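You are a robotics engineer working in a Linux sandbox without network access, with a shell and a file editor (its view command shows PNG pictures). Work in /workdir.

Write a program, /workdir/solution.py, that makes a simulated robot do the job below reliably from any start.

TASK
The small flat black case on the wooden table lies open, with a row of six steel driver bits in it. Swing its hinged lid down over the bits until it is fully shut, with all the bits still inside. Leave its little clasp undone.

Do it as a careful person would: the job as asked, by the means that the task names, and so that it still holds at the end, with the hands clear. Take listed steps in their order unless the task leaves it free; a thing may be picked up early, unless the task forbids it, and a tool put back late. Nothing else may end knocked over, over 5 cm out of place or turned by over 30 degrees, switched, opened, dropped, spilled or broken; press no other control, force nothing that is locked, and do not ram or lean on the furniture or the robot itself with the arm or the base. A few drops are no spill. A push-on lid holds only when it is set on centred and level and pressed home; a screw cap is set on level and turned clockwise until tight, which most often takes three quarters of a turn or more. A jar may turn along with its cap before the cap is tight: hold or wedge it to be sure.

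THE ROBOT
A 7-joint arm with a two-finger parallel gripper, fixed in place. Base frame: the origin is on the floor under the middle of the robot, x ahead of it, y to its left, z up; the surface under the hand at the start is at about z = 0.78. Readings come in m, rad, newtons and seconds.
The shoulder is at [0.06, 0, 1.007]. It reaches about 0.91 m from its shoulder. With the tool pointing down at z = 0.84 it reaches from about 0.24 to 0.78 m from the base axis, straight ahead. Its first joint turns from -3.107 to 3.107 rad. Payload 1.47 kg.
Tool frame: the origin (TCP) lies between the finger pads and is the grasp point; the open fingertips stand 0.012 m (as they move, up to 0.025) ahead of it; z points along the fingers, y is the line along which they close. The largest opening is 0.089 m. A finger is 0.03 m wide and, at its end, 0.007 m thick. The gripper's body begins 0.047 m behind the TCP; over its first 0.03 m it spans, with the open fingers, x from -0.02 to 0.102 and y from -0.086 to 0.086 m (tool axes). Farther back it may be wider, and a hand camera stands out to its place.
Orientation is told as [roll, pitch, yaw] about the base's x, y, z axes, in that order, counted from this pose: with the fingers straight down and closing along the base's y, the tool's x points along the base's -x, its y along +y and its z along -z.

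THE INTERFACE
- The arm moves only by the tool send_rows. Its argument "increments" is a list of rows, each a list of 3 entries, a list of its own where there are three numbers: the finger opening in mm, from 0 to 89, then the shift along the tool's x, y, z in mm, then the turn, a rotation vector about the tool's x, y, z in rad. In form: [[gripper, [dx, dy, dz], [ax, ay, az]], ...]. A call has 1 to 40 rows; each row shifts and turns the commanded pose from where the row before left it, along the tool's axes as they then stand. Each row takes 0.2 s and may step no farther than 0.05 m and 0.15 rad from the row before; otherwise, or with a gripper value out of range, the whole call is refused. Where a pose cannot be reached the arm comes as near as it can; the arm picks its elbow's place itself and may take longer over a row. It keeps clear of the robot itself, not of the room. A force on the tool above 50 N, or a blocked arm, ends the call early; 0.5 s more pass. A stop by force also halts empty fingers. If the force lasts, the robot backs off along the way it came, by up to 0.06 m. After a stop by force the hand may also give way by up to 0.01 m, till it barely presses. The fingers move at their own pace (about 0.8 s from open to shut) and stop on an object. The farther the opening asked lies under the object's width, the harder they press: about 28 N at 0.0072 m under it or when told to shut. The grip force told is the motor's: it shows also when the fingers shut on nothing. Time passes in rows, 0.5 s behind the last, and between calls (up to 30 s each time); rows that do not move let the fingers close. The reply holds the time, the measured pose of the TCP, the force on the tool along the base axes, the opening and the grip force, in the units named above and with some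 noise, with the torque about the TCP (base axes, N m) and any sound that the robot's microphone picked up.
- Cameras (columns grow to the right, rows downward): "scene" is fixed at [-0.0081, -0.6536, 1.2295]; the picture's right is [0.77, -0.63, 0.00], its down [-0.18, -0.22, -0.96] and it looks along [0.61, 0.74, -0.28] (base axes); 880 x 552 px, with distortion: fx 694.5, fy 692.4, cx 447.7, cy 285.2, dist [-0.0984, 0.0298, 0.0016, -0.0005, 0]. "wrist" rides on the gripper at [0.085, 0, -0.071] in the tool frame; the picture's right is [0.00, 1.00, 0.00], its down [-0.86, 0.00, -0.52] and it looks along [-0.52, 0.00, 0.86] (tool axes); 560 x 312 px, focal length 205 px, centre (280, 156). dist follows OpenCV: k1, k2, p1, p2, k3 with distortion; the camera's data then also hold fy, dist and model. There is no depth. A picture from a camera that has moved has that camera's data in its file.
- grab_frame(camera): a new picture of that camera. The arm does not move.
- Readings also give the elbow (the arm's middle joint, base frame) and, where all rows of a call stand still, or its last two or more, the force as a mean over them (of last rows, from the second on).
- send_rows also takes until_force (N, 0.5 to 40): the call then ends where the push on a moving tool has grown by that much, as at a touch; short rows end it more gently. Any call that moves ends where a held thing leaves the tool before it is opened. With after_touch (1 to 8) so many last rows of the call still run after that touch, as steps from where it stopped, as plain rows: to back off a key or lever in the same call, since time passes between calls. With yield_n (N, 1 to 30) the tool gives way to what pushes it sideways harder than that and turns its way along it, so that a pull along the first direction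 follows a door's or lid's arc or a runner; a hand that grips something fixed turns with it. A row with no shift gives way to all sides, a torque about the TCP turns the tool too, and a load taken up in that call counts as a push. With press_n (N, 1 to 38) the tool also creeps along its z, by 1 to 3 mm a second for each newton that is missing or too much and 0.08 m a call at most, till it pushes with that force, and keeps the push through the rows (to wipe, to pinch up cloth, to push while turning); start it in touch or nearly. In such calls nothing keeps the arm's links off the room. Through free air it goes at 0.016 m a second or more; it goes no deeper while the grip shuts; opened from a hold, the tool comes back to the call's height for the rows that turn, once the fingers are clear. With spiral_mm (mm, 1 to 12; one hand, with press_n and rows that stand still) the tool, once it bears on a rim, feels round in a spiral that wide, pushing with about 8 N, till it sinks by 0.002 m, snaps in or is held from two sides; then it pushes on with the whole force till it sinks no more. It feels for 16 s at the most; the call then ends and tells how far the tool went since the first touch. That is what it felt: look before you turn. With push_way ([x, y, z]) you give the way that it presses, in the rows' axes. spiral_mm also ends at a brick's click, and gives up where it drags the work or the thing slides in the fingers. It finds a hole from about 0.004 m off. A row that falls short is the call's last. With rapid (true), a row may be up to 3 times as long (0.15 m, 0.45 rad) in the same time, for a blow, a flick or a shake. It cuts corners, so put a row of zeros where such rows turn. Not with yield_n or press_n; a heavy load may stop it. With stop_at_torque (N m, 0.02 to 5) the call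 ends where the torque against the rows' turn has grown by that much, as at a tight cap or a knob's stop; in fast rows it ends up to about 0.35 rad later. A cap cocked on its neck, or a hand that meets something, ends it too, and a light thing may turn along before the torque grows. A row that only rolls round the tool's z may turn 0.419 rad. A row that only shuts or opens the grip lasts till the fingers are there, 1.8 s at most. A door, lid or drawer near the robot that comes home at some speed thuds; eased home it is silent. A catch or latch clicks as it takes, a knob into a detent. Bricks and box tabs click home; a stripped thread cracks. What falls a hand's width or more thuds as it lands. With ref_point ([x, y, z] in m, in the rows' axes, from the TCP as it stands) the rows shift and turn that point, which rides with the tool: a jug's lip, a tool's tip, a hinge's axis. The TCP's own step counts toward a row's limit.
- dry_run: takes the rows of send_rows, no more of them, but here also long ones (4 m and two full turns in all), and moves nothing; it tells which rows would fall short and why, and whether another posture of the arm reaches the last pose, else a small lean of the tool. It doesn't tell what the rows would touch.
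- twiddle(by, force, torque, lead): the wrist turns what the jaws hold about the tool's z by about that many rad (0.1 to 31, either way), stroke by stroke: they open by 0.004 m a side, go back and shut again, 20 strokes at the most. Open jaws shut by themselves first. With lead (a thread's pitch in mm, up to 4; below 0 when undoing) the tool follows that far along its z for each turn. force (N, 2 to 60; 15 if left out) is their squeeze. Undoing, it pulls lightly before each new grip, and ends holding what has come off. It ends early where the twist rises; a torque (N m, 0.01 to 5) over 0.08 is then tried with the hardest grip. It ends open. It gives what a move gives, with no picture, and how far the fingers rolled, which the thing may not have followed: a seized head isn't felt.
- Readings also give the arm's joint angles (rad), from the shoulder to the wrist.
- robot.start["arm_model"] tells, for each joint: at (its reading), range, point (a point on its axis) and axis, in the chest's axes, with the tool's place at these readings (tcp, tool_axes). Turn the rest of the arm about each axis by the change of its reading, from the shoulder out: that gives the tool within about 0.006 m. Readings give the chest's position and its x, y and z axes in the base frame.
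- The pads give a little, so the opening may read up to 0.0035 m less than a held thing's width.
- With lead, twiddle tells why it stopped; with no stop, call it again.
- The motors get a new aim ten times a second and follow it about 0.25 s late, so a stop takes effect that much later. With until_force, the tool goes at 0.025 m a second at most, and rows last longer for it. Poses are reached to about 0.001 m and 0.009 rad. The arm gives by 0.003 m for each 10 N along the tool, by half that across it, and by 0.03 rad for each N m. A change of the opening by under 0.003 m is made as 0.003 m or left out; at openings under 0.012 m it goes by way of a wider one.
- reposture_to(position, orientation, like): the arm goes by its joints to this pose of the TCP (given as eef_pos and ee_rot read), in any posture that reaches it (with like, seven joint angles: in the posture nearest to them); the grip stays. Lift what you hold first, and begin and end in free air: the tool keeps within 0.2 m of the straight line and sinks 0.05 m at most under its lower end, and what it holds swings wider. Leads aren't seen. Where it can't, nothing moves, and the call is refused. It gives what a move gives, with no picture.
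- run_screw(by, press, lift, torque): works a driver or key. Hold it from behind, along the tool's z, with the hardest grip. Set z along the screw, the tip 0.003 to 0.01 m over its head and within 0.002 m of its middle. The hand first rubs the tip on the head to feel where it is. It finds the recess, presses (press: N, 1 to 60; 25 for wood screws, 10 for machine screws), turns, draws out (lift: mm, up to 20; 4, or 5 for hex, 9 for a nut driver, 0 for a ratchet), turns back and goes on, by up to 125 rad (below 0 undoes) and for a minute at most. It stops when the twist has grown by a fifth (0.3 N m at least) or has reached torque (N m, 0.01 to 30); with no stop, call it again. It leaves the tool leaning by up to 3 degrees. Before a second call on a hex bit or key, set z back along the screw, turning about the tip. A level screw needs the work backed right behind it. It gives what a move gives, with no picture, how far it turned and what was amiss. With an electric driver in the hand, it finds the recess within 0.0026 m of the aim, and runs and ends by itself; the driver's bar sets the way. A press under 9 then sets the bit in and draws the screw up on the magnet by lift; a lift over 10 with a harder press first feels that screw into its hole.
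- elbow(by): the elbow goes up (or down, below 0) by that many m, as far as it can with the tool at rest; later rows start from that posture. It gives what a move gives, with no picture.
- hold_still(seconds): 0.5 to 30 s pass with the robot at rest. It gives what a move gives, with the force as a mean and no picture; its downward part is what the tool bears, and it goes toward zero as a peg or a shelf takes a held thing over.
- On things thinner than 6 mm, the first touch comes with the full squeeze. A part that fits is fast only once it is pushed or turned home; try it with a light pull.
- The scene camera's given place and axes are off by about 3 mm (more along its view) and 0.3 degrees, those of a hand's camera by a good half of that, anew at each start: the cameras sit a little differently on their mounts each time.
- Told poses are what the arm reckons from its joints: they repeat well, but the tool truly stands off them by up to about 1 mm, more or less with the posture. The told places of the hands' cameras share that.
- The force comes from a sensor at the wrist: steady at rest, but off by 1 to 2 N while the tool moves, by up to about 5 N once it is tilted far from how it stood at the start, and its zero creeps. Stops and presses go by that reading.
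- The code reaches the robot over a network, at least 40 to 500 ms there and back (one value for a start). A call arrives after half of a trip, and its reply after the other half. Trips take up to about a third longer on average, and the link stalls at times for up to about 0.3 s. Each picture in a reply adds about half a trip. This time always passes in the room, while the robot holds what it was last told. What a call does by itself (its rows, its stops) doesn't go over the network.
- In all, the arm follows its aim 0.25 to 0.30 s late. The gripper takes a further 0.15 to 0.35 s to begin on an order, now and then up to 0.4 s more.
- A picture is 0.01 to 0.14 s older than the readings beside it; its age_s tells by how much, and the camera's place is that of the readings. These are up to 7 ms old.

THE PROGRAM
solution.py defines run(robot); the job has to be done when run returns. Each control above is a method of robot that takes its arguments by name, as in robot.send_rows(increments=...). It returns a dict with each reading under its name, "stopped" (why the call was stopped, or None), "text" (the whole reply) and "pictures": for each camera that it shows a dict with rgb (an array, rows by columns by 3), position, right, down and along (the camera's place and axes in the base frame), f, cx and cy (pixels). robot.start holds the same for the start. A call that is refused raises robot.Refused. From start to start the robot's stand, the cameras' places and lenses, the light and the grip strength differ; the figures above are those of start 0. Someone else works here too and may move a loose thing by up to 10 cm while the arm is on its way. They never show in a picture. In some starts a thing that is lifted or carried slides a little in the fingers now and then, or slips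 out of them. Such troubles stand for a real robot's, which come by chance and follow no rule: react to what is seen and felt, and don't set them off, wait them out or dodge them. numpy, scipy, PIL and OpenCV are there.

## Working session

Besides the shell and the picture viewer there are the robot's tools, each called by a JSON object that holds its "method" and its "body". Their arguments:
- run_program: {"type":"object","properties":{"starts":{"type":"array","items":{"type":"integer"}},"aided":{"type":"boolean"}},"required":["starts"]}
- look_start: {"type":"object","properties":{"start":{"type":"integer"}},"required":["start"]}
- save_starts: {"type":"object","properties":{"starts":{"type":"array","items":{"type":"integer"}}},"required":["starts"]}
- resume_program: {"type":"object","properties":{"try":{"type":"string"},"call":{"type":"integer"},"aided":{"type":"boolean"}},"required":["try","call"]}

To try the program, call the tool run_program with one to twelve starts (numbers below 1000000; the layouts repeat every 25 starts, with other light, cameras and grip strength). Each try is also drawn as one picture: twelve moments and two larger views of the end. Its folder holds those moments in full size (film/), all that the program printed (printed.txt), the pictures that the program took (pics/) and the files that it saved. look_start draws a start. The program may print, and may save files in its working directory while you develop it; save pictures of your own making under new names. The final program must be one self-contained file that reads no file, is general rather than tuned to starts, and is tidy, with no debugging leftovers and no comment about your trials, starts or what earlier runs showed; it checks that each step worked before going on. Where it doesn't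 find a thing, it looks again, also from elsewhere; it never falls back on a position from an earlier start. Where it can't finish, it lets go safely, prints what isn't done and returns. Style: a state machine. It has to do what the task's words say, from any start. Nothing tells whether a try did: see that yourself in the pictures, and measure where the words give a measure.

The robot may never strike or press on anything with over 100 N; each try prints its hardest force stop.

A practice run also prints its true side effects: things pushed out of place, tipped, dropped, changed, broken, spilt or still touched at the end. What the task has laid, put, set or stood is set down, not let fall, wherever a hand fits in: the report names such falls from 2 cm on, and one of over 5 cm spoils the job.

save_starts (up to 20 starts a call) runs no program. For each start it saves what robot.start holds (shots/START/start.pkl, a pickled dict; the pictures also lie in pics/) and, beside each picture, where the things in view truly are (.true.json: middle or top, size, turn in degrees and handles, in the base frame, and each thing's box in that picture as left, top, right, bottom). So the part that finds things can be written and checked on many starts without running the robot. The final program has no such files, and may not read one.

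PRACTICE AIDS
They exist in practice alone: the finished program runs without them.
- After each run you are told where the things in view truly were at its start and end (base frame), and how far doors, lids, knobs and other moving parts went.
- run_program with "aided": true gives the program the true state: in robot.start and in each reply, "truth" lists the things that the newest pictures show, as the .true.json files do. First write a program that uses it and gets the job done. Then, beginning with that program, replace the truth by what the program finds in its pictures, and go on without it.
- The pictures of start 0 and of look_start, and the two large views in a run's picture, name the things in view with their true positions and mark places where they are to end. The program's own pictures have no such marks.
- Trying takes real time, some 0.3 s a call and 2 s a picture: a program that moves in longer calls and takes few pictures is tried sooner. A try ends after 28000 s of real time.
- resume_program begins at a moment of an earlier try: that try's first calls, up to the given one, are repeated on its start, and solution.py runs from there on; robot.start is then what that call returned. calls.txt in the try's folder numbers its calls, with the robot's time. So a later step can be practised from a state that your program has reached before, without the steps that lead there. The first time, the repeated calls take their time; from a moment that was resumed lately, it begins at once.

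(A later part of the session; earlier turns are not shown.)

```bash
cd /workdir && cat solution.py
```

```text
"""Shut the hinged lid of the flat bit case and leave its clasp undone.

The case is found by fitting its outline to wrist pictures. The half-open
fingers go astride the lid's free edge: the rear one pushes the lid over and
the front one bears it on its way down. The lid is then pressed home, felt to
lie level and looked at once more with the hand clear.

Case frame: origin in the middle of the hinge, u along the hinge, v from the
hinge toward the clasp, w up. Lengths are in m, angles in rad, forces in N.
"""
from contextlib import suppress
from enum import Enum, auto
from typing import NamedTuple

import cv2
import numpy as np
from scipy.ndimage import map_coordinates, maximum_filter
from scipy.signal import find_peaks
from scipy.spatial.transform import Rotation

# The case.
TABLE_Z = 0.78
CASE_LENGTH = 0.156
CASE_WIDTH = 0.078
CORNER_RADIUS = 0.014
TRAY_HEIGHT = 0.018
LID_THICKNESS = 0.010
LID_WIDEST = np.radians(110)
HINGE_Z = TABLE_Z + TRAY_HEIGHT
BIT_COUNT = 6

# The hand.
FINGERS_DOWN = np.diag([-1.0, 1.0, -1.0])
FULL_OPENING = 0.089
TIP_AHEAD = 0.0245
WRIST_BEHIND = 0.27

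# What counts as seeing the case.
EDGE_RISE = (0.05, 0.13)  # from no edge to a clear one
EDGE_BLEED = 0.5  # pixels by which the wood's colour spreads over the dark plastic
BIT_GLEAM = 0.45  # log brightness of a bit over the lining
FAIR_SHARE = 0.6
SURE_SHARE = 0.85
MIN_BITS_IN_VIEW = 4

# How the job is done.
SURVEY_SPOTS = ((0.42, 0.10), (0.42, -0.12), (0.32, 0.02), (0.38, 0.33), (0.36, -0.33))
SURVEY_Z = TABLE_Z + 0.27
CLEAR_Z = HINGE_Z + 0.14
STRADDLE_OPENING = 0.030
STRADDLE_FROM_MIDDLE = 0.045
STANDOFF = 0.04
FULL_TILT = np.radians(35)
LID_LET_DOWN = np.radians(10)
LID_PRESSABLE = np.radians(30)
LID_LOOKS_SHUT = np.radians(12)
TOUCH_FORCE = 5
JAM_FORCE = 8
PRESS_FORCES = (8, 20, 35)
MAX_SWINGS = 4
MAX_LOOKS = 16


# ---------------------------------------------------------------- geometry

def turn(axes, angles):
    return Rotation.from_euler(axes, angles).as_matrix()


def nearest_angle(angle, reference):
    """The angle, give or take whole turns, that lies nearest to the reference."""
    return reference + (angle - reference + np.pi) % (2 * np.pi) - np.pi


def box(xs, ys, zs):
    return np.array([(x, y, z) for x in xs for y in ys for z in zs])


def ring(height, inset=0.0):
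    """The case's rounded plan at one height, in the case frame."""
    points = []
    for quarter, (su, sv) in enumerate(((1, 1), (-1, 1), (-1, -1), (1, -1))):
        u = su * (CASE_LENGTH / 2 - CORNER_RADIUS)
        v = sv * (CASE_WIDTH / 2 - CORNER_RADIUS) + CASE_WIDTH / 2
        radius = CORNER_RADIUS - inset
        points += [(u + radius * np.cos(a), v + radius * np.sin(a), height)
                   for a in (quarter + np.linspace(0, 1, 5)) * np.pi / 2]
    return np.array(points)


TRAY, LID, CLASP = range(3)
SHAPES = {
    TRAY: np.vstack([ring(0), ring(0.006 - TRAY_HEIGHT), ring(-TRAY_HEIGHT, 0.003)]),
    LID: np.vstack([ring(0), ring(LID_THICKNESS - 0.003), ring(LID_THICKNESS, 0.004)]),
    CLASP: box((-0.010, 0.010), (0.074, 0.097), (-0.014, -0.009)),
}


class Pose(NamedTuple):
    """The TCP's position and the tool's axes (as columns) in the base frame."""
    position: np.ndarray
    axes: np.ndarray


class Case(NamedTuple):
    """The middle and heading of the hinge, and how far the lid stands open."""
    x: float
    y: float
    z: float
    yaw: float
    lid: float

    def to_base(self, points):
        return np.asarray(points) @ turn('z', self.yaw).T + (self.x, self.y, self.z)

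    def place(self, points, parts):
        """Points of the case's parts in the base frame; the lid's swing with it."""
        on_lid = np.asarray(parts == LID)[..., None]
        return self.to_base(np.where(on_lid, points @ turn('x', self.lid).T, points))

    def distance_from(self, other):
        """The most that any point of the tray differs across the table."""
        shift = self.to_base(SHAPES[TRAY]) - other.to_base(SHAPES[TRAY])
        return np.linalg.norm(shift[:, :2], axis=1).max()


# ------------------------------------------------------------------ seeing

class View:
    """One wrist picture, with the fingers masked out."""

    def __init__(self, picture, hand, opening):
        self.origin = np.asarray(picture['position'])
        self.axes = np.array([picture['right'], picture['down'], picture['along']])
        self.focal = picture['f']
        self.centre = np.array([picture['cx'], picture['cy']]) - 0.5
        red, green, blue = np.moveaxis(picture['rgb'].astype(np.float32) + 8, 2, 0)
        light = np.log(0.6 * red + 0.4 * green)
        self.light = cv2.GaussianBlur(light, (0, 0), 0.7)
        # Wood is browner than black plastic even in shadow, and mostly lighter too.
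        self.wood = cv2.GaussianBlur(light - np.log(blue) + 0.15 * light, (0, 0), 0.9)
        self.free = np.ones(self.light.shape, np.uint8)
        for side in (-1, 1):
            inner, outer = side * (opening / 2 - 0.003), side * (opening / 2 + 0.018)
            finger = box((-0.019, 0.019), (inner, outer), (-0.05, TIP_AHEAD + 0.003))
            knuckle = box((-0.022, 0.022), (side * 0.008, side * 0.09), (-0.08, -0.03))
            for corners in (finger, knuckle):
                self.free &= 1 - self.cover(corners @ hand.axes.T + hand.position)

    def project(self, points):
        seen = (points - self.origin) @ self.axes.T
        return self.centre + self.focal * seen[..., :2] / np.maximum(seen[..., 2:], 0.01)

    def cover(self, points):
        """A mask of the pixels that the convex hull of these points covers."""
        mask = np.zeros(self.light.shape, np.uint8)
        hull = cv2.convexHull(np.round(self.project(points)).astype(np.int32))
        return cv2.fillConvexPoly(mask, hull, 1)

    def edges(self, pixels, normals, reach):
        """Offset and strength (0 to 1) of the best plastic-to-wood step along each normal."""
        steps = np.arange(-reach - 1.5, reach + 1.51, 0.25)
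        across = pixels[:, None] + (steps[:, None] - EDGE_BLEED) * normals[:, None]
        along = normals[:, None, ::-1] * (1, -1)
        profile = np.mean([sample(self.wood, across + k * along) for k in (-1.5, 0, 1.5)], axis=0)
        rise, offsets = profile[:, 12:] - profile[:, :-12], steps[6:-6]
        best = (rise * (1 - 0.2 * (offsets / reach) ** 2)).argmax(axis=1)
        return offsets[best], np.interp(rise[np.arange(len(best)), best], EDGE_RISE, (0, 1))


def sample(image, pixels):
    return map_coordinates(image, [pixels[..., 1], pixels[..., 0]], order=1, mode='nearest')


def within(mask, pixels):
    return map_coordinates(mask, [pixels[..., 1], pixels[..., 0]], order=0) > 0


def outline(view, case):
    """Points on the case's visible silhouette, their parts and outward normals."""
    covers = {part: view.cover(case.place(shape, part)) for part, shape in SHAPES.items()}
    points, parts, normals = [], [], []
    for part, shape in SHAPES.items():
        pixels = view.project(case.place(shape, part))
        hull = cv2.convexHull(pixels.astype(np.float32), returnPoints=False).ravel()
        hull = np.append(hull, hull[0])
        run = np.append(0, np.linalg.norm(np.diff(shape[hull], axis=0), axis=1).cumsum())
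        stations = np.arange(0.001, run[-1], 0.003)
        along = np.stack([np.interp(stations, run, c) for c in shape[hull].T], axis=1)
        tangent = np.diff(pixels[hull], axis=0)[np.searchsorted(run, stations) - 1]
        normal = tangent[:, ::-1] * (1, -1) / np.linalg.norm(tangent, axis=1, keepdims=True)
        beyond = view.project(case.place(along, part)) + 2.5 * normal
        others = sum(cover for other, cover in covers.items() if other != part)
        shown = within(view.free, beyond) & ~within(others, beyond)
        points.append(along[shown])
        parts.append(np.full(shown.sum(), part))
        normals.append(normal[shown])
    return np.vstack(points), np.concatenate(parts), np.vstack(normals)


def outline_support(view, case):
    """How well the picture bears out each silhouette point (0 to 1), and its part."""
    points, parts, normals = outline(view, case)
    offset, strength = view.edges(view.project(case.place(points, parts)), normals, 3)
    return strength * np.clip(2.5 - np.abs(offset), 0, 1), parts


def snap_to_edges(view, case, reaches, used=(TRAY, LID, CLASP)):
    """Move the case until the silhouette of the used parts lies on edges."""
    nudges = np.array([0.001, 0.001, 0.001, 0.01, 0.02])
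    for reach in reaches:
        points, parts, normals = outline(view, case)
        pixels = view.project(case.place(points, parts))
        offset, strength = view.edges(pixels, normals, reach)
        weight = strength * np.isin(parts, used) / (1 + (2 * offset / reach) ** 2)
        moved = [view.project(Case(*(case + nudge)).place(points, parts)) - pixels
                 for nudge in np.diag(nudges)]
        slopes = (np.array(moved) * normals).sum(axis=2)
        # The height may stray a little, to take up the error in the camera's place.
        pull = np.array([0, 0, (HINGE_Z - case.z) / nudges[2], 0, 0])
        damping = 0.1 * reach ** 2
        step = np.linalg.solve((slopes * weight) @ slopes.T + damping * np.eye(5),
                               (slopes * weight) @ offset + damping * pull)
        case = Case(*(case + step * nudges))
        case = case._replace(lid=np.clip(case.lid, 0, LID_WIDEST))
    return case


def bits_in_view(view, case):
    """The pixels of the bright bars that lie across the tray."""
    u, v = np.meshgrid(np.arange(-0.068, 0.068, 0.001), np.arange(0.020, 0.044, 0.002))
    pixels = view.project(case.to_base(np.dstack([u, v, np.full_like(u, -0.009)])))
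    profile = np.median(sample(view.light, pixels), axis=0)
    peaks, _ = find_peaks(profile, prominence=BIT_GLEAM, distance=8, wlen=25)
    bars = pixels[len(pixels) // 2, peaks]
    return bars[within(view.free, bars)]


def with_best_lid(view, case):
    """The lid angle that explains most edges and covers no bit that shows."""
    bits = bits_in_view(view, case)

    def merit(trial):
        covered = within(view.cover(trial.place(SHAPES[LID], LID)), bits).sum()
        return (outline_support(view, trial)[0] - 0.25).sum() - 10 * max(covered - 1, 0)

    return max((case._replace(lid=a) for a in np.linspace(0, LID_WIDEST, 45)), key=merit)


def rough_guesses(view, count=4):
    """Patches of the case's size with wood at the front and at both ends."""
    cell, margin = 0.004, 30
    x, y = np.meshgrid(np.arange(0.15, 0.95, cell), np.arange(-0.7, 0.7, cell), indexing='ij')
    pixels = view.project(np.dstack([x, y, np.full_like(x, HINGE_Z - 0.004)]))
    plan = sample(view.wood, pixels)
    plan[~within(view.free, pixels)] = np.nan

    def shifted(point, heading):
        i, j = margin + np.round(heading @ point / cell).astype(int)
        return plan[i:i + x.shape[0] - 2 * margin, j:j + x.shape[1] - 2 * margin]

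    # Pairs of a point on the case and one beside it, from the tray's middle.
    end, front = CASE_LENGTH / 2, CASE_WIDTH / 2
    pairs = []
    for side in (-1, 1):
        pairs += [((side * u, front - 0.006), (side * u, front + 0.009))
                  for u in (0.025, 0.045, 0.065)]
        pairs += [((side * (end - 0.008), v), (side * (end + 0.012), v))
                  for v in (-0.025, 0, 0.025)]
        pairs += [((0, front + 0.009), (side * 0.022, front + 0.009))]
    yaws = np.radians(np.arange(-180, 180, 6))
    scores = np.array([
        sum(np.nan_to_num(np.clip(shifted(beside, heading) - shifted(on, heading), -0.3, 0.3))
            for on, beside in pairs)
        for heading in (turn('z', yaw)[:2, :2] for yaw in yaws)])
    peaks = np.argwhere((scores == maximum_filter(scores, 11, mode='wrap')) & (scores > 1))
    guesses = []
    for k, i, j in sorted(peaks, key=lambda peak: -scores[tuple(peak)])[:count]:
        middle = Case(x[i + margin, 0], y[0, j + margin], HINGE_Z, yaws[k], 0)
        guesses.append(Case(*middle.to_base((0, -CASE_WIDTH / 2, 0)), yaws[k], np.pi / 2))
    return guesses


def fit_case(view, guess):
    """Fit the case from a guess; give it with the share of its outline that is seen."""
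    case = snap_to_edges(view, guess, (8, 6, 4, 3), used=(TRAY, CLASP))
    case = snap_to_edges(view, with_best_lid(view, case), (4, 3, 2, 2))
    support, parts = outline_support(view, case)
    body = parts != LID if case.lid > np.pi / 4 else np.ones(len(parts), bool)
    if body.sum() < 60 or abs(case.z - HINGE_Z) > 0.015:
        return case, 0.0
    clasp = support[parts == CLASP]
    return case, 0.8 * support[body].mean() + 0.2 * clasp.sum() / max(len(clasp), 1)


def find_case(view, expected=None):
    """The case as this picture shows it, or None.

    A fair outline will do where the bits show or the case is expected; any
    other dark thing has to match it nearly all round.
    """
    guesses = rough_guesses(view) + ([expected] if expected else [])
    fits = sorted((fit_case(view, guess) for guess in guesses), key=lambda fit: -fit[1])
    for case, share in fits:
        likely = (len(bits_in_view(view, case)) >= MIN_BITS_IN_VIEW
                  or (expected and case.distance_from(expected) < 0.015))
        if share >= (FAIR_SHARE if likely else SURE_SHARE):
            return case._replace(z=HINGE_Z)
    return None


def still_there(view, case):
    seen, share = fit_case(view, case)
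    return share >= FAIR_SHARE and seen.distance_from(case) < 0.005


def clasp_is_undone(view, case):
    support, parts = outline_support(view, snap_to_edges(view, case, (4, 3, 2)))
    return support[parts == CLASP].sum() > 0.5 * (parts == CLASP).sum()


# -------------------------------------------------------------- hand poses

def near_end(case):
    """The sign of u at the end of the case that faces the robot."""
    return -1 if case.x * np.cos(case.yaw) + case.y * np.sin(case.yaw) > 0 else 1


def hand_pose(case, from_middle, v, w, tilt=0.0):
    """Fingertips centred on a point toward the near end, the hand leaning to the front."""
    end = near_end(case)
    x, z = np.array([end, 0, 0]), np.array([0, -np.sin(tilt), -np.cos(tilt)])
    return Pose(case.to_base((end * from_middle, v, w) - TIP_AHEAD * z),
                turn('z', case.yaw) @ np.column_stack([x, np.cross(z, x), z]))


def backed_off(pose, distance):
    return Pose(pose.position - distance * pose.axes[:, 2], pose.axes)


def astride_pose(case, lid):
    """The fingers loosely about the free edge of a lid that stands at this angle.

    An upright lid is midway between them. As it comes down the hand leans
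    over, so that the edge rests on the front finger, which stays above the rim.
    """
    degrees = np.degrees(lid)
    tilt = np.interp(degrees, (30, 90), (FULL_TILT, 0))
    depth = np.interp(degrees, (10, 40), (0.008, 0.015))
    slack = np.interp(degrees, (20, 90), (0, (STRADDLE_OPENING - LID_THICKNESS) / 2))
    tips = (CASE_WIDTH * np.array([np.cos(lid), np.sin(lid)])
            - depth * np.array([np.sin(tilt), np.cos(tilt)])
            + (slack - STRADDLE_OPENING / 2) * np.array([np.cos(tilt), -np.sin(tilt)]))
    return hand_pose(case, STRADDLE_FROM_MIDDLE, *tips, tilt)


def swing_path(case):
    """Along the lid's arc, then the front finger out from under its edge."""
    arc = [astride_pose(case, lid) for lid in np.linspace(case.lid, LID_LET_DOWN, 19)]
    out = turn('z', case.yaw) @ (0, 0.016, 0)
    return arc + [Pose(arc[-1].position + out, arc[-1].axes)]


# ------------------------------------------------------------------ moving

class Arm:
    """Moves the hand through poses given in the base frame."""

    def __init__(self, robot):
        self.robot = robot
        self.shoulder = np.add(robot.start['chest position'],
                               robot.start['arm_model']['point'][0])
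        self.opening = FULL_OPENING
        self.note(robot.start)

    def note(self, reply):
        self.pose = Pose(np.array(reply['eef_pos']),
                         turn('xyz', reply['ee_rot']) @ FINGERS_DOWN)
        self.width = reply['grip_width']
        self.last_joint = reply['joint angles'][-1]

    def look(self):
        picture = self.robot.grab_frame(camera='wrist')['pictures']['wrist']
        return View(picture, self.pose, self.width)

    def row(self, shift=(0, 0, 0), rotation=(0, 0, 0)):
        return [1000 * self.opening, [1000 * float(s) for s in shift],
                [float(r) for r in rotation]]

    def rows_through(self, poses, step):
        rows, (position, axes) = [], self.pose
        for goal in poses:
            shift = goal.position - position
            rotation = Rotation.from_matrix(axes.T @ goal.axes).as_rotvec()
            count = 1 + int(max(np.linalg.norm(shift) / step, np.linalg.norm(rotation) / 0.1))
            for _ in range(count):
                rows.append(self.row(axes.T @ shift / count, rotation / count))
                axes = axes @ Rotation.from_rotvec(rotation / count).as_matrix()
            position = goal.position
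        return rows

    def send(self, rows, **guard):
        """Run the rows; tell whether they ran to their end."""
        for first in range(0, len(rows), 40):
            reply = self.robot.send_rows(increments=rows[first:first + 40], **guard)
            self.note(reply)
            if reply['stopped']:
                return False
        return True

    def is_at(self, pose):
        return (np.linalg.norm(pose.position - self.pose.position) < 0.004
                and Rotation.from_matrix(pose.axes.T @ self.pose.axes).magnitude() < 0.04)

    def move(self, poses, step=0.03, **guard):
        """Go through the poses; tell whether the hand arrived at the last."""
        rows = self.rows_through(poses, step) + [self.row()]
        return self.send(rows, **guard) and self.is_at(poses[-1])

    def can_follow(self, poses):
        reply = self.robot.dry_run(increments=self.rows_through(poses, 0.045))
        return 'fall short' not in reply['text']

    def set_opening(self, opening):
        self.opening = opening
        if abs(self.width - opening) > 0.003:
            self.send([self.row()] * 2)
        return abs(self.width - opening) <= 0.003

    def winding(self, pose):
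        """About where the last joint stands at this pose, give or take whole turns."""
        wrist = backed_off(pose, WRIST_BEHIND).position - self.shoulder
        return np.arctan2(wrist[1], wrist[0]) - np.arctan2(pose.axes[1, 0], pose.axes[0, 0])

    def travel(self, goal, ready_for=None):
        """Go to a high, upright pose with the last joint wound to suit the work after it."""
        now = nearest_angle(self.winding(self.pose), self.last_joint)
        at_work = nearest_angle(self.winding(ready_for or goal), 0)
        roll = nearest_angle(self.winding(goal), at_work) - now
        if abs(roll) > np.pi / 2:
            count = 1 + int(abs(roll) / 0.25)
            if not (self.move([Pose(goal.position, goal.axes @ turn('z', -roll))])
                    and self.send([self.row(rotation=(0, 0, roll / count))] * count)):
                return False
        return self.move([goal])

    def withdraw(self):
        """Draw the fingers out along their own line, rise and open them."""
        if self.pose.position[2] < CLEAR_Z - 0.005:
            out = backed_off(self.pose, STANDOFF)
            up = Pose(np.append(out.position[:2], max(out.position[2], CLEAR_Z)), out.axes)
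            if not self.move([out, up], step=0.02):
                return False
        return self.set_opening(FULL_OPENING)


# ----------------------------------------------------------- state machine

class State(Enum):
    SEARCH = auto()
    INSPECT = auto()
    HOVER = auto()
    STRADDLE = auto()
    SWING = auto()
    PRESS = auto()
    WITHDRAW = auto()
    DONE = auto()
    GIVE_UP = auto()


class Job:
    """Each state does one step, checks it and names the state that follows."""

    def __init__(self, robot):
        self.robot = robot
        self.arm = Arm(robot)
        self.case = None
        self.bits_seen = 0
        self.felt_shut = False
        self.clasp_undone = False
        self.looks = self.swings = self.presses = 0
        self.trouble = None

    def give_up(self, trouble):
        self.trouble = trouble
        return State.GIVE_UP

    def search(self):
        """Look over the table from one spot after another."""
        for x, y in SURVEY_SPOTS:
            if self.arm.travel(Pose(np.array([x, y, SURVEY_Z]), FINGERS_DOWN)):
                self.case = find_case(self.arm.look())
                if self.case:
                    return State.INSPECT
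        return self.give_up('the case was not found')

    def inspect(self):
        """Measure the case from close above, and choose what it needs next."""
        self.looks += 1
        if self.looks > MAX_LOOKS:
            return self.give_up('the hand could not be lined up with the case')
        expected = self.case
        if not self.arm.travel(hand_pose(expected, 0.02, 0.05, 0.145),
                               ready_for=astride_pose(expected, np.radians(60))):
            return State.SEARCH
        view = self.arm.look()
        self.case = find_case(view, expected)
        if not self.case:
            return State.SEARCH
        if self.case.distance_from(expected) > 0.02:
            return State.INSPECT
        self.bits_seen = max(self.bits_seen, len(bits_in_view(view, self.case)))
        if self.felt_shut and self.case.lid < LID_LOOKS_SHUT:
            self.clasp_undone = clasp_is_undone(view, self.case)
            return State.DONE
        self.felt_shut = False
        return State.PRESS if self.case.lid < LID_PRESSABLE else State.HOVER

    def hover(self):
        """Bring the half-open fingers over the lid's edge."""
        if self.swings >= MAX_SWINGS:
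            return self.give_up('the lid did not come down')
        path = swing_path(self.case)
        above = backed_off(path[0], STANDOFF)
        if not self.arm.can_follow([above] + path):
            return self.give_up("the lid's arc is out of reach")
        ready = (self.arm.set_opening(STRADDLE_OPENING)
                 and self.arm.move([above], step=0.01, until_force=TOUCH_FORCE)
                 and still_there(self.arm.look(), self.case))
        return State.STRADDLE if ready else State.WITHDRAW

    def straddle(self):
        """Lower one finger on either side of the lid, touching nothing."""
        astride = astride_pose(self.case, self.case.lid)
        ready = (self.arm.move([astride], step=0.005, until_force=TOUCH_FORCE)
                 and still_there(self.arm.look(), self.case))
        return State.SWING if ready else State.WITHDRAW

    def swing(self):
        """Carry the lid down; the look that follows tells how far it came."""
        self.swings += 1
        self.arm.move(swing_path(self.case), step=0.01, until_force=JAM_FORCE)
        return State.WITHDRAW

    def feel_lid(self, v, force):
        """Press the shut fingers on the lid at v; give the height of its top, or None."""
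        above, close, under = (hand_pose(self.case, 0.03, v, w) for w in (0.06, 0.02, 0.0))
        if not self.arm.move([above], step=0.02):
            return None
        if self.arm.move([close], step=0.005, until_force=force):
            if self.arm.move([under], step=0.002, until_force=force):
                return None
        return self.arm.pose.position[2] - TIP_AHEAD - self.case.z

    def press(self):
        """Press the lid home; shut, it is no higher at the front than by the hinge."""
        if self.presses >= len(PRESS_FORCES):
            return self.give_up('the lid is down but does not lie flat')
        if self.arm.set_opening(0.0):
            front = self.feel_lid(0.062, PRESS_FORCES[self.presses])
            back = None if front is None else self.feel_lid(0.020, TOUCH_FORCE)
            if back is not None:
                self.presses += 1
                self.felt_shut = (abs(front - back) < 0.0012
                                  and abs(front - LID_THICKNESS) < 0.005)
        return State.WITHDRAW

    def withdraw(self):
        if not (self.arm.withdraw() or self.arm.withdraw()):
            return self.give_up('the hand could not be drawn clear')
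        return State.INSPECT

    def run(self):
        steps = {State.SEARCH: self.search, State.INSPECT: self.inspect,
                 State.HOVER: self.hover, State.STRADDLE: self.straddle,
                 State.SWING: self.swing, State.PRESS: self.press,
                 State.WITHDRAW: self.withdraw}
        state = State.SEARCH
        while state in steps:
            try:
                state = steps[state]()
            except self.robot.Refused as refusal:
                state = self.give_up(f'a move was refused ({refusal})')
        if state is State.GIVE_UP:
            with suppress(self.robot.Refused):
                self.arm.withdraw()
            print(f'Not done: the lid is not known to be shut, as {self.trouble}.')
            return
        print('The lid is shut and the hand is clear.')
        if self.bits_seen < BIT_COUNT:
            print(f'Not confirmed: only {self.bits_seen} of {BIT_COUNT} bits were seen inside.')
        if not self.clasp_undone:
            print('Not confirmed: the clasp was not seen to be undone.')


def run(robot):
    Job(robot).run()
```

```bash
cd /workdir && ls runs | tail -30; grep -n "" runs/010_start7/log.txt | cut -c1-220 | tail -90
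```

```text
002_start1
004_start4
005_start4
006_start4
007_start0
007_start14
007_start16
007_start2
007_start3
007_start6
008_start0
008_start2
009_start1
009_start13
009_start14
009_start17
009_start19
009_start24
009_start3
009_start6
010_start10
010_start11
010_start4
010_start5
010_start7
010_start8
010_start9
5:    fit_case Case(0.5708 0.0625 0.7986 yaw -85.5 lid 0.0) 0.3495
6:    fit_case Case(0.5750 0.1082 0.7975 yaw -180.2 lid 103.2) 0.3569
7:  find_case Case(0.5775 0.0661 0.7980 yaw 1.3 lid 98.3)
8:search State.INSPECT
9:      @ 4.0 [0.5568, 0.1149, 0.9674] [-0.2, 0.3, 0.2] 0.0887 [1.063, 0.206, -0.902, 1.876, 0.182, 1.143, -3.067] [0.141, 0.0599, 1.287]  
10:    fit_case Case(0.5766 0.0666 0.7939 yaw 1.6 lid 100.3) 0.9968
11:    fit_case Case(0.5766 0.0666 0.7939 yaw 1.5 lid 100.3) 0.9969
12:    fit_case Case(0.5766 0.0666 0.7939 yaw 1.6 lid 100.2) 0.9967
13:    fit_case Case(0.5775 0.0979 0.7972 yaw 96.5 lid 98.4) 0.3060
14:    fit_case Case(0.5766 0.0666 0.7939 yaw 1.5 lid 100.3) 0.9968
15:  find_case Case(0.5766 0.0666 0.7980 yaw 1.5 lid 100.3)
16:inspect State.HOVER
17:      @ 6.4 [0.5566, 0.1149, 0.9674] [-0.2, 0.5, 0.0] 0.0301 [1.063, 0.206, -0.902, 1.876, 0.182, 1.143, -3.067] [0.141, 0.0599, 1.287]  
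18:      @ 10.6 [0.5316, 0.0467, 0.9244] [-0.3, 0.4, -0.8] 0.0301 [0.028, 0.059, 0.072, 2.098, -0.003, 0.984, -3.067] [0.13, 0.0059, 1.2958]  
19:    fit_case Case(0.5760 0.0666 0.7937 yaw 1.3 lid 99.0) 0.9977
20:  still_there True
21:hover State.STRADDLE
22:== DRAG [(-0.1, 0.0, 0)]
23:      @ 11.9 [0.5323, 0.0465, 0.9248] [0.0, 0.6, -0.5] 0.0301 [0.031, 0.058, 0.07, 2.1, -0.012, 0.979, -3.06] [0.129, 0.006, 1.296]  
24:      @ 15.3 [0.5371, 0.0606, 0.8769] [0.1, 0.1, -0.6] 0.0301 [0.045, 0.15, 0.084, 2.135, -0.014, 0.859, -3.033] [0.1549, 0.009, 1.289]  
25:      @ 17.4 [0.5371, 0.0605, 0.877] [0.1, 0.2, -0.6] 0.0087 [0.045, 0.148, 0.084, 2.135, -0.014, 0.859, -3.033] [0.1549, 0.009, 1.289]  
26:      @ 22.4 [0.4362, 0.0597, 0.8771] [-0.2, 0.2, -0.6] 0.0087 [0.061, -0.162, 0.098, 2.494, 0.017, 0.813, -3.023] [0.0637, 0.0048, 1.3049]  
27:      @ 24.0 [0.4362, 0.0597, 0.8771] [0.0, 0.3, 0.0] 0.0304 [0.061, -0.162, 0.098, 2.494, 0.017, 0.813, -3.023] [0.0637, 0.0048, 1.3049]  
28:      @ 26.5 [0.4361, 0.0603, 0.9472] [-0.2, 0.8, -0.5] 0.0304 [0.07, -0.272, 0.086, 2.381, 0.023, 1.037, -3.028] [0.0308, 0.002, 1.3031]  
29:      @ 28.3 [0.5321, 0.047, 0.9245] [0.0, -0.3, -0.4] 0.0304 [0.045, 0.063, 0.054, 2.094, -0.003, 0.988, -3.068] [0.13, 0.0061, 1.2959]  
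30:== END
31:      @ 30.4 [0.532, 0.0467, 0.9007] [0.2, -0.2, 0.9] 0.0304 [0.044, 0.094, 0.056, 2.129, -0.005, 0.92, -3.068] [0.1389, 0.0063, 1.2941] stopped in row 8: the force on the tool changed by 
32:straddle State.WITHDRAW
33:      @ 32.0 [0.5328, 0.047, 0.9404] [0.3, -0.1, -0.4] 0.0304 [0.042, 0.045, 0.056, 2.066, -0.002, 1.031, -3.07] [0.126, 0.0059, 1.2969]  
34:      @ 34.3 [0.5328, 0.047, 0.9403] [0.2, 0.0, -0.6] 0.0887 [0.042, 0.047, 0.056, 2.066, -0.002, 1.031, -3.07] [0.126, 0.0059, 1.2969]  
35:withdraw State.INSPECT
36:      @ 35.7 [0.5557, 0.1165, 0.9669] [-0.2, 0.2, -0.4] 0.0887 [0.117, 0.133, 0.12, 1.881, -0.016, 1.129, -2.927] [0.149, 0.0171, 1.29]  
37:    fit_case Case(0.4745 0.0656 0.7973 yaw 0.5 lid 87.9) 0.9558
38:    fit_case Case(0.4745 0.0656 0.7974 yaw 0.5 lid 87.8) 0.9554
39:    fit_case Case(0.4745 0.0656 0.7974 yaw 0.5 lid 87.8) 0.9555
40:    fit_case Case(0.4746 0.0655 0.7974 yaw 0.6 lid 87.7) 0.9596
41:    fit_case Case(0.5680 0.0674 0.7974 yaw 1.2 lid 87.3) 0.1537
42:  find_case Case(0.4746 0.0655 0.7980 yaw 0.6 lid 87.7)
43:inspect State.INSPECT
44:      @ 38.0 [0.4539, 0.1148, 0.9672] [0.2, 0.2, -0.3] 0.0887 [0.136, -0.197, 0.138, 2.25, 0.031, 1.086, -2.894] [0.0533, 0.0061, 1.3051]  
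45:    fit_case Case(0.4757 0.0658 0.7945 yaw 1.2 lid 88.9) 0.9942
46:    fit_case Case(0.4757 0.0658 0.7945 yaw 1.2 lid 88.9) 0.9942
47:    fit_case Case(0.4757 0.0658 0.7945 yaw 1.2 lid 88.9) 0.9942
48:    fit_case Case(0.4757 0.0658 0.7945 yaw 1.2 lid 88.9) 0.9942
49:    fit_case Case(0.4757 0.0658 0.7945 yaw 1.2 lid 88.9) 0.9942
50:  find_case Case(0.4757 0.0658 0.7980 yaw 1.2 lid 88.9)
51:inspect State.HOVER
52:      @ 40.9 [0.4542, 0.1147, 0.9673] [0.0, 0.1, -0.3] 0.0295 [0.136, -0.195, 0.138, 2.248, 0.031, 1.087, -2.894] [0.0533, 0.0061, 1.3051]  
53:      @ 44.6 [0.4305, 0.0614, 0.9253] [0.2, 0.4, -0.8] 0.0295 [0.098, -0.264, 0.068, 2.436, 0.009, 0.97, -3.002] [0.034, 0.001, 1.3039]  
54:    fit_case Case(0.4752 0.0655 0.7940 yaw 1.1 lid 88.9) 0.9915
55:  still_there True
56:hover State.STRADDLE
57:      @ 47.3 [0.4305, 0.0612, 0.8857] [-0.1, 0.5, -0.2] 0.0295 [0.101, -0.197, 0.066, 2.501, 0.003, 0.841, -2.997] [0.054, 0.0029, 1.3049]  
58:    fit_case Case(0.4750 0.0656 0.7941 yaw 1.1 lid 89.0) 0.9992
59:  still_there True
60:straddle State.SWING
61:      @ 53.2 [0.4288, 0.1546, 0.8328] [0.3, 0.2, 0.2] 0.0295 [0.3, 0.26, 0.368, 2.178, -0.621, 1.203, -2.115] [0.1721, 0.0541, 1.277]  thud
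62:swing State.WITHDRAW
63:      @ 55.5 [0.4284, 0.1779, 0.938] [0.0, 0.4, -0.3] 0.0295 [0.319, 0.124, 0.41, 2.025, -0.51, 1.452, -2.248] [0.133, 0.0459, 1.2919]  
64:      @ 57.3 [0.4285, 0.178, 0.938] [0.0, 0.2, -0.4] 0.0887 [0.319, 0.124, 0.41, 2.023, -0.51, 1.454, -2.248] [0.133, 0.0459, 1.2919]  
65:withdraw State.INSPECT
66:      @ 59.6 [0.4551, 0.1148, 0.9681] [-0.2, 0.2, -0.5] 0.0887 [0.138, -0.19, 0.138, 2.239, 0.026, 1.094, -2.899] [0.0548, 0.007, 1.3051]  
67:    fit_case Case(0.4754 0.0668 0.7954 yaw 1.8 lid 0.0) 0.9839
68:    fit_case Case(0.4729 0.1448 0.7960 yaw -178.2 lid 0.0) 0.7124
69:    fit_case Case(0.6714 -0.1898 0.7986 yaw 119.0 lid 0.0) 0.3162
70:    fit_case Case(0.4559 0.0588 0.7969 yaw 35.9 lid 68.0) 0.2607
71:    fit_case Case(0.4754 0.0668 0.7954 yaw 1.8 lid 0.0) 0.9839
72:  find_case Case(0.4754 0.0668 0.7980 yaw 1.8 lid 0.0)
73:inspect State.PRESS
74:      @ 62.3 [0.4551, 0.1151, 0.968] [-0.4, 0.3, -0.4] 0.0 [0.138, -0.19, 0.14, 2.239, 0.026, 1.094, -2.897] [0.0548, 0.007, 1.3051]  
75:      @ 64.1 [0.4434, 0.1289, 0.8822] [0.3, 0.1, -0.2] 0.0 [0.162, -0.099, 0.159, 2.412, 0.031, 0.827, -2.871] [0.081, 0.0119, 1.3041]  
76:      @ 66.6 [0.443, 0.127, 0.8416] [0.0, 0.2, -0.2] 0.0 [0.162, -0.017, 0.161, 2.461, 0.003, 0.696, -2.857] [0.1051, 0.016, 1.301]  
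77:      @ 69.0 [0.4441, 0.1278, 0.8318] [-0.1, -0.4, 0.7] 0.0 [0.162, 0.014, 0.161, 2.459, -0.009, 0.672, -2.841] [0.1141, 0.017, 1.2989] stopped in row 9: the force on the tool changed by 
78:feel_lid 0.0093
79:      @ 70.7 [0.4439, 0.0855, 0.8818] [0.4, 0.5, -0.6] 0.0 [0.117, -0.133, 0.103, 2.449, 0.014, 0.827, -2.96] [0.0722, 0.0071, 1.304]  
80:      @ 73.1 [0.4444, 0.0859, 0.8435] [0.3, 0.5, -0.2] 0.0 [0.119, -0.051, 0.099, 2.492, 0.019, 0.696, -2.978] [0.0959, 0.01, 1.3019]  
81:      @ 75.4 [0.4448, 0.0858, 0.8316] [0.3, 0.0, 0.2] 0.0 [0.119, -0.023, 0.101, 2.503, 0.003, 0.656, -2.951] [0.1051, 0.0109, 1.3011] stopped in row 9: the force on the tool changed by 
82:feel_lid 0.0091
83:press State.WITHDRAW
84:      @ 77.7 [0.4449, 0.0865, 0.9379] [0.3, -0.1, -0.2] 0.0 [0.127, -0.222, 0.091, 2.363, 0.023, 0.993, -2.967] [0.046, 0.0029, 1.3039]  
85:      @ 79.5 [0.4448, 0.0866, 0.9377] [0.2, 0.2, -0.2] 0.0887 [0.127, -0.216, 0.091, 2.358, 0.021, 1.0, -2.965] [0.048, 0.0029, 1.304]  
86:withdraw State.INSPECT
87:      @ 80.8 [0.4538, 0.1167, 0.9676] [0.0, 0.5, -0.7] 0.0887 [0.155, -0.194, 0.127, 2.244, 0.024, 1.091, -2.902] [0.054, 0.006, 1.305]  
88:    fit_case Case(0.4768 0.0675 0.7946 yaw 1.7 lid 0.0) 0.9943
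89:    fit_case Case(0.4744 0.1456 0.7953 yaw -178.2 lid 0.0) 0.7115
90:    fit_case Case(0.6743 -0.1930 0.7964 yaw 118.7 lid 107.5) 0.4370
91:    fit_case Case(0.7633 0.1309 0.7992 yaw 88.0 lid 10.6) 0.4230
92:    fit_case Case(0.4768 0.0675 0.7946 yaw 1.7 lid 0.0) 0.9943
93:  find_case Case(0.4768 0.0675 0.7980 yaw 1.7 lid 0.0)
94:inspect State.DONE
```

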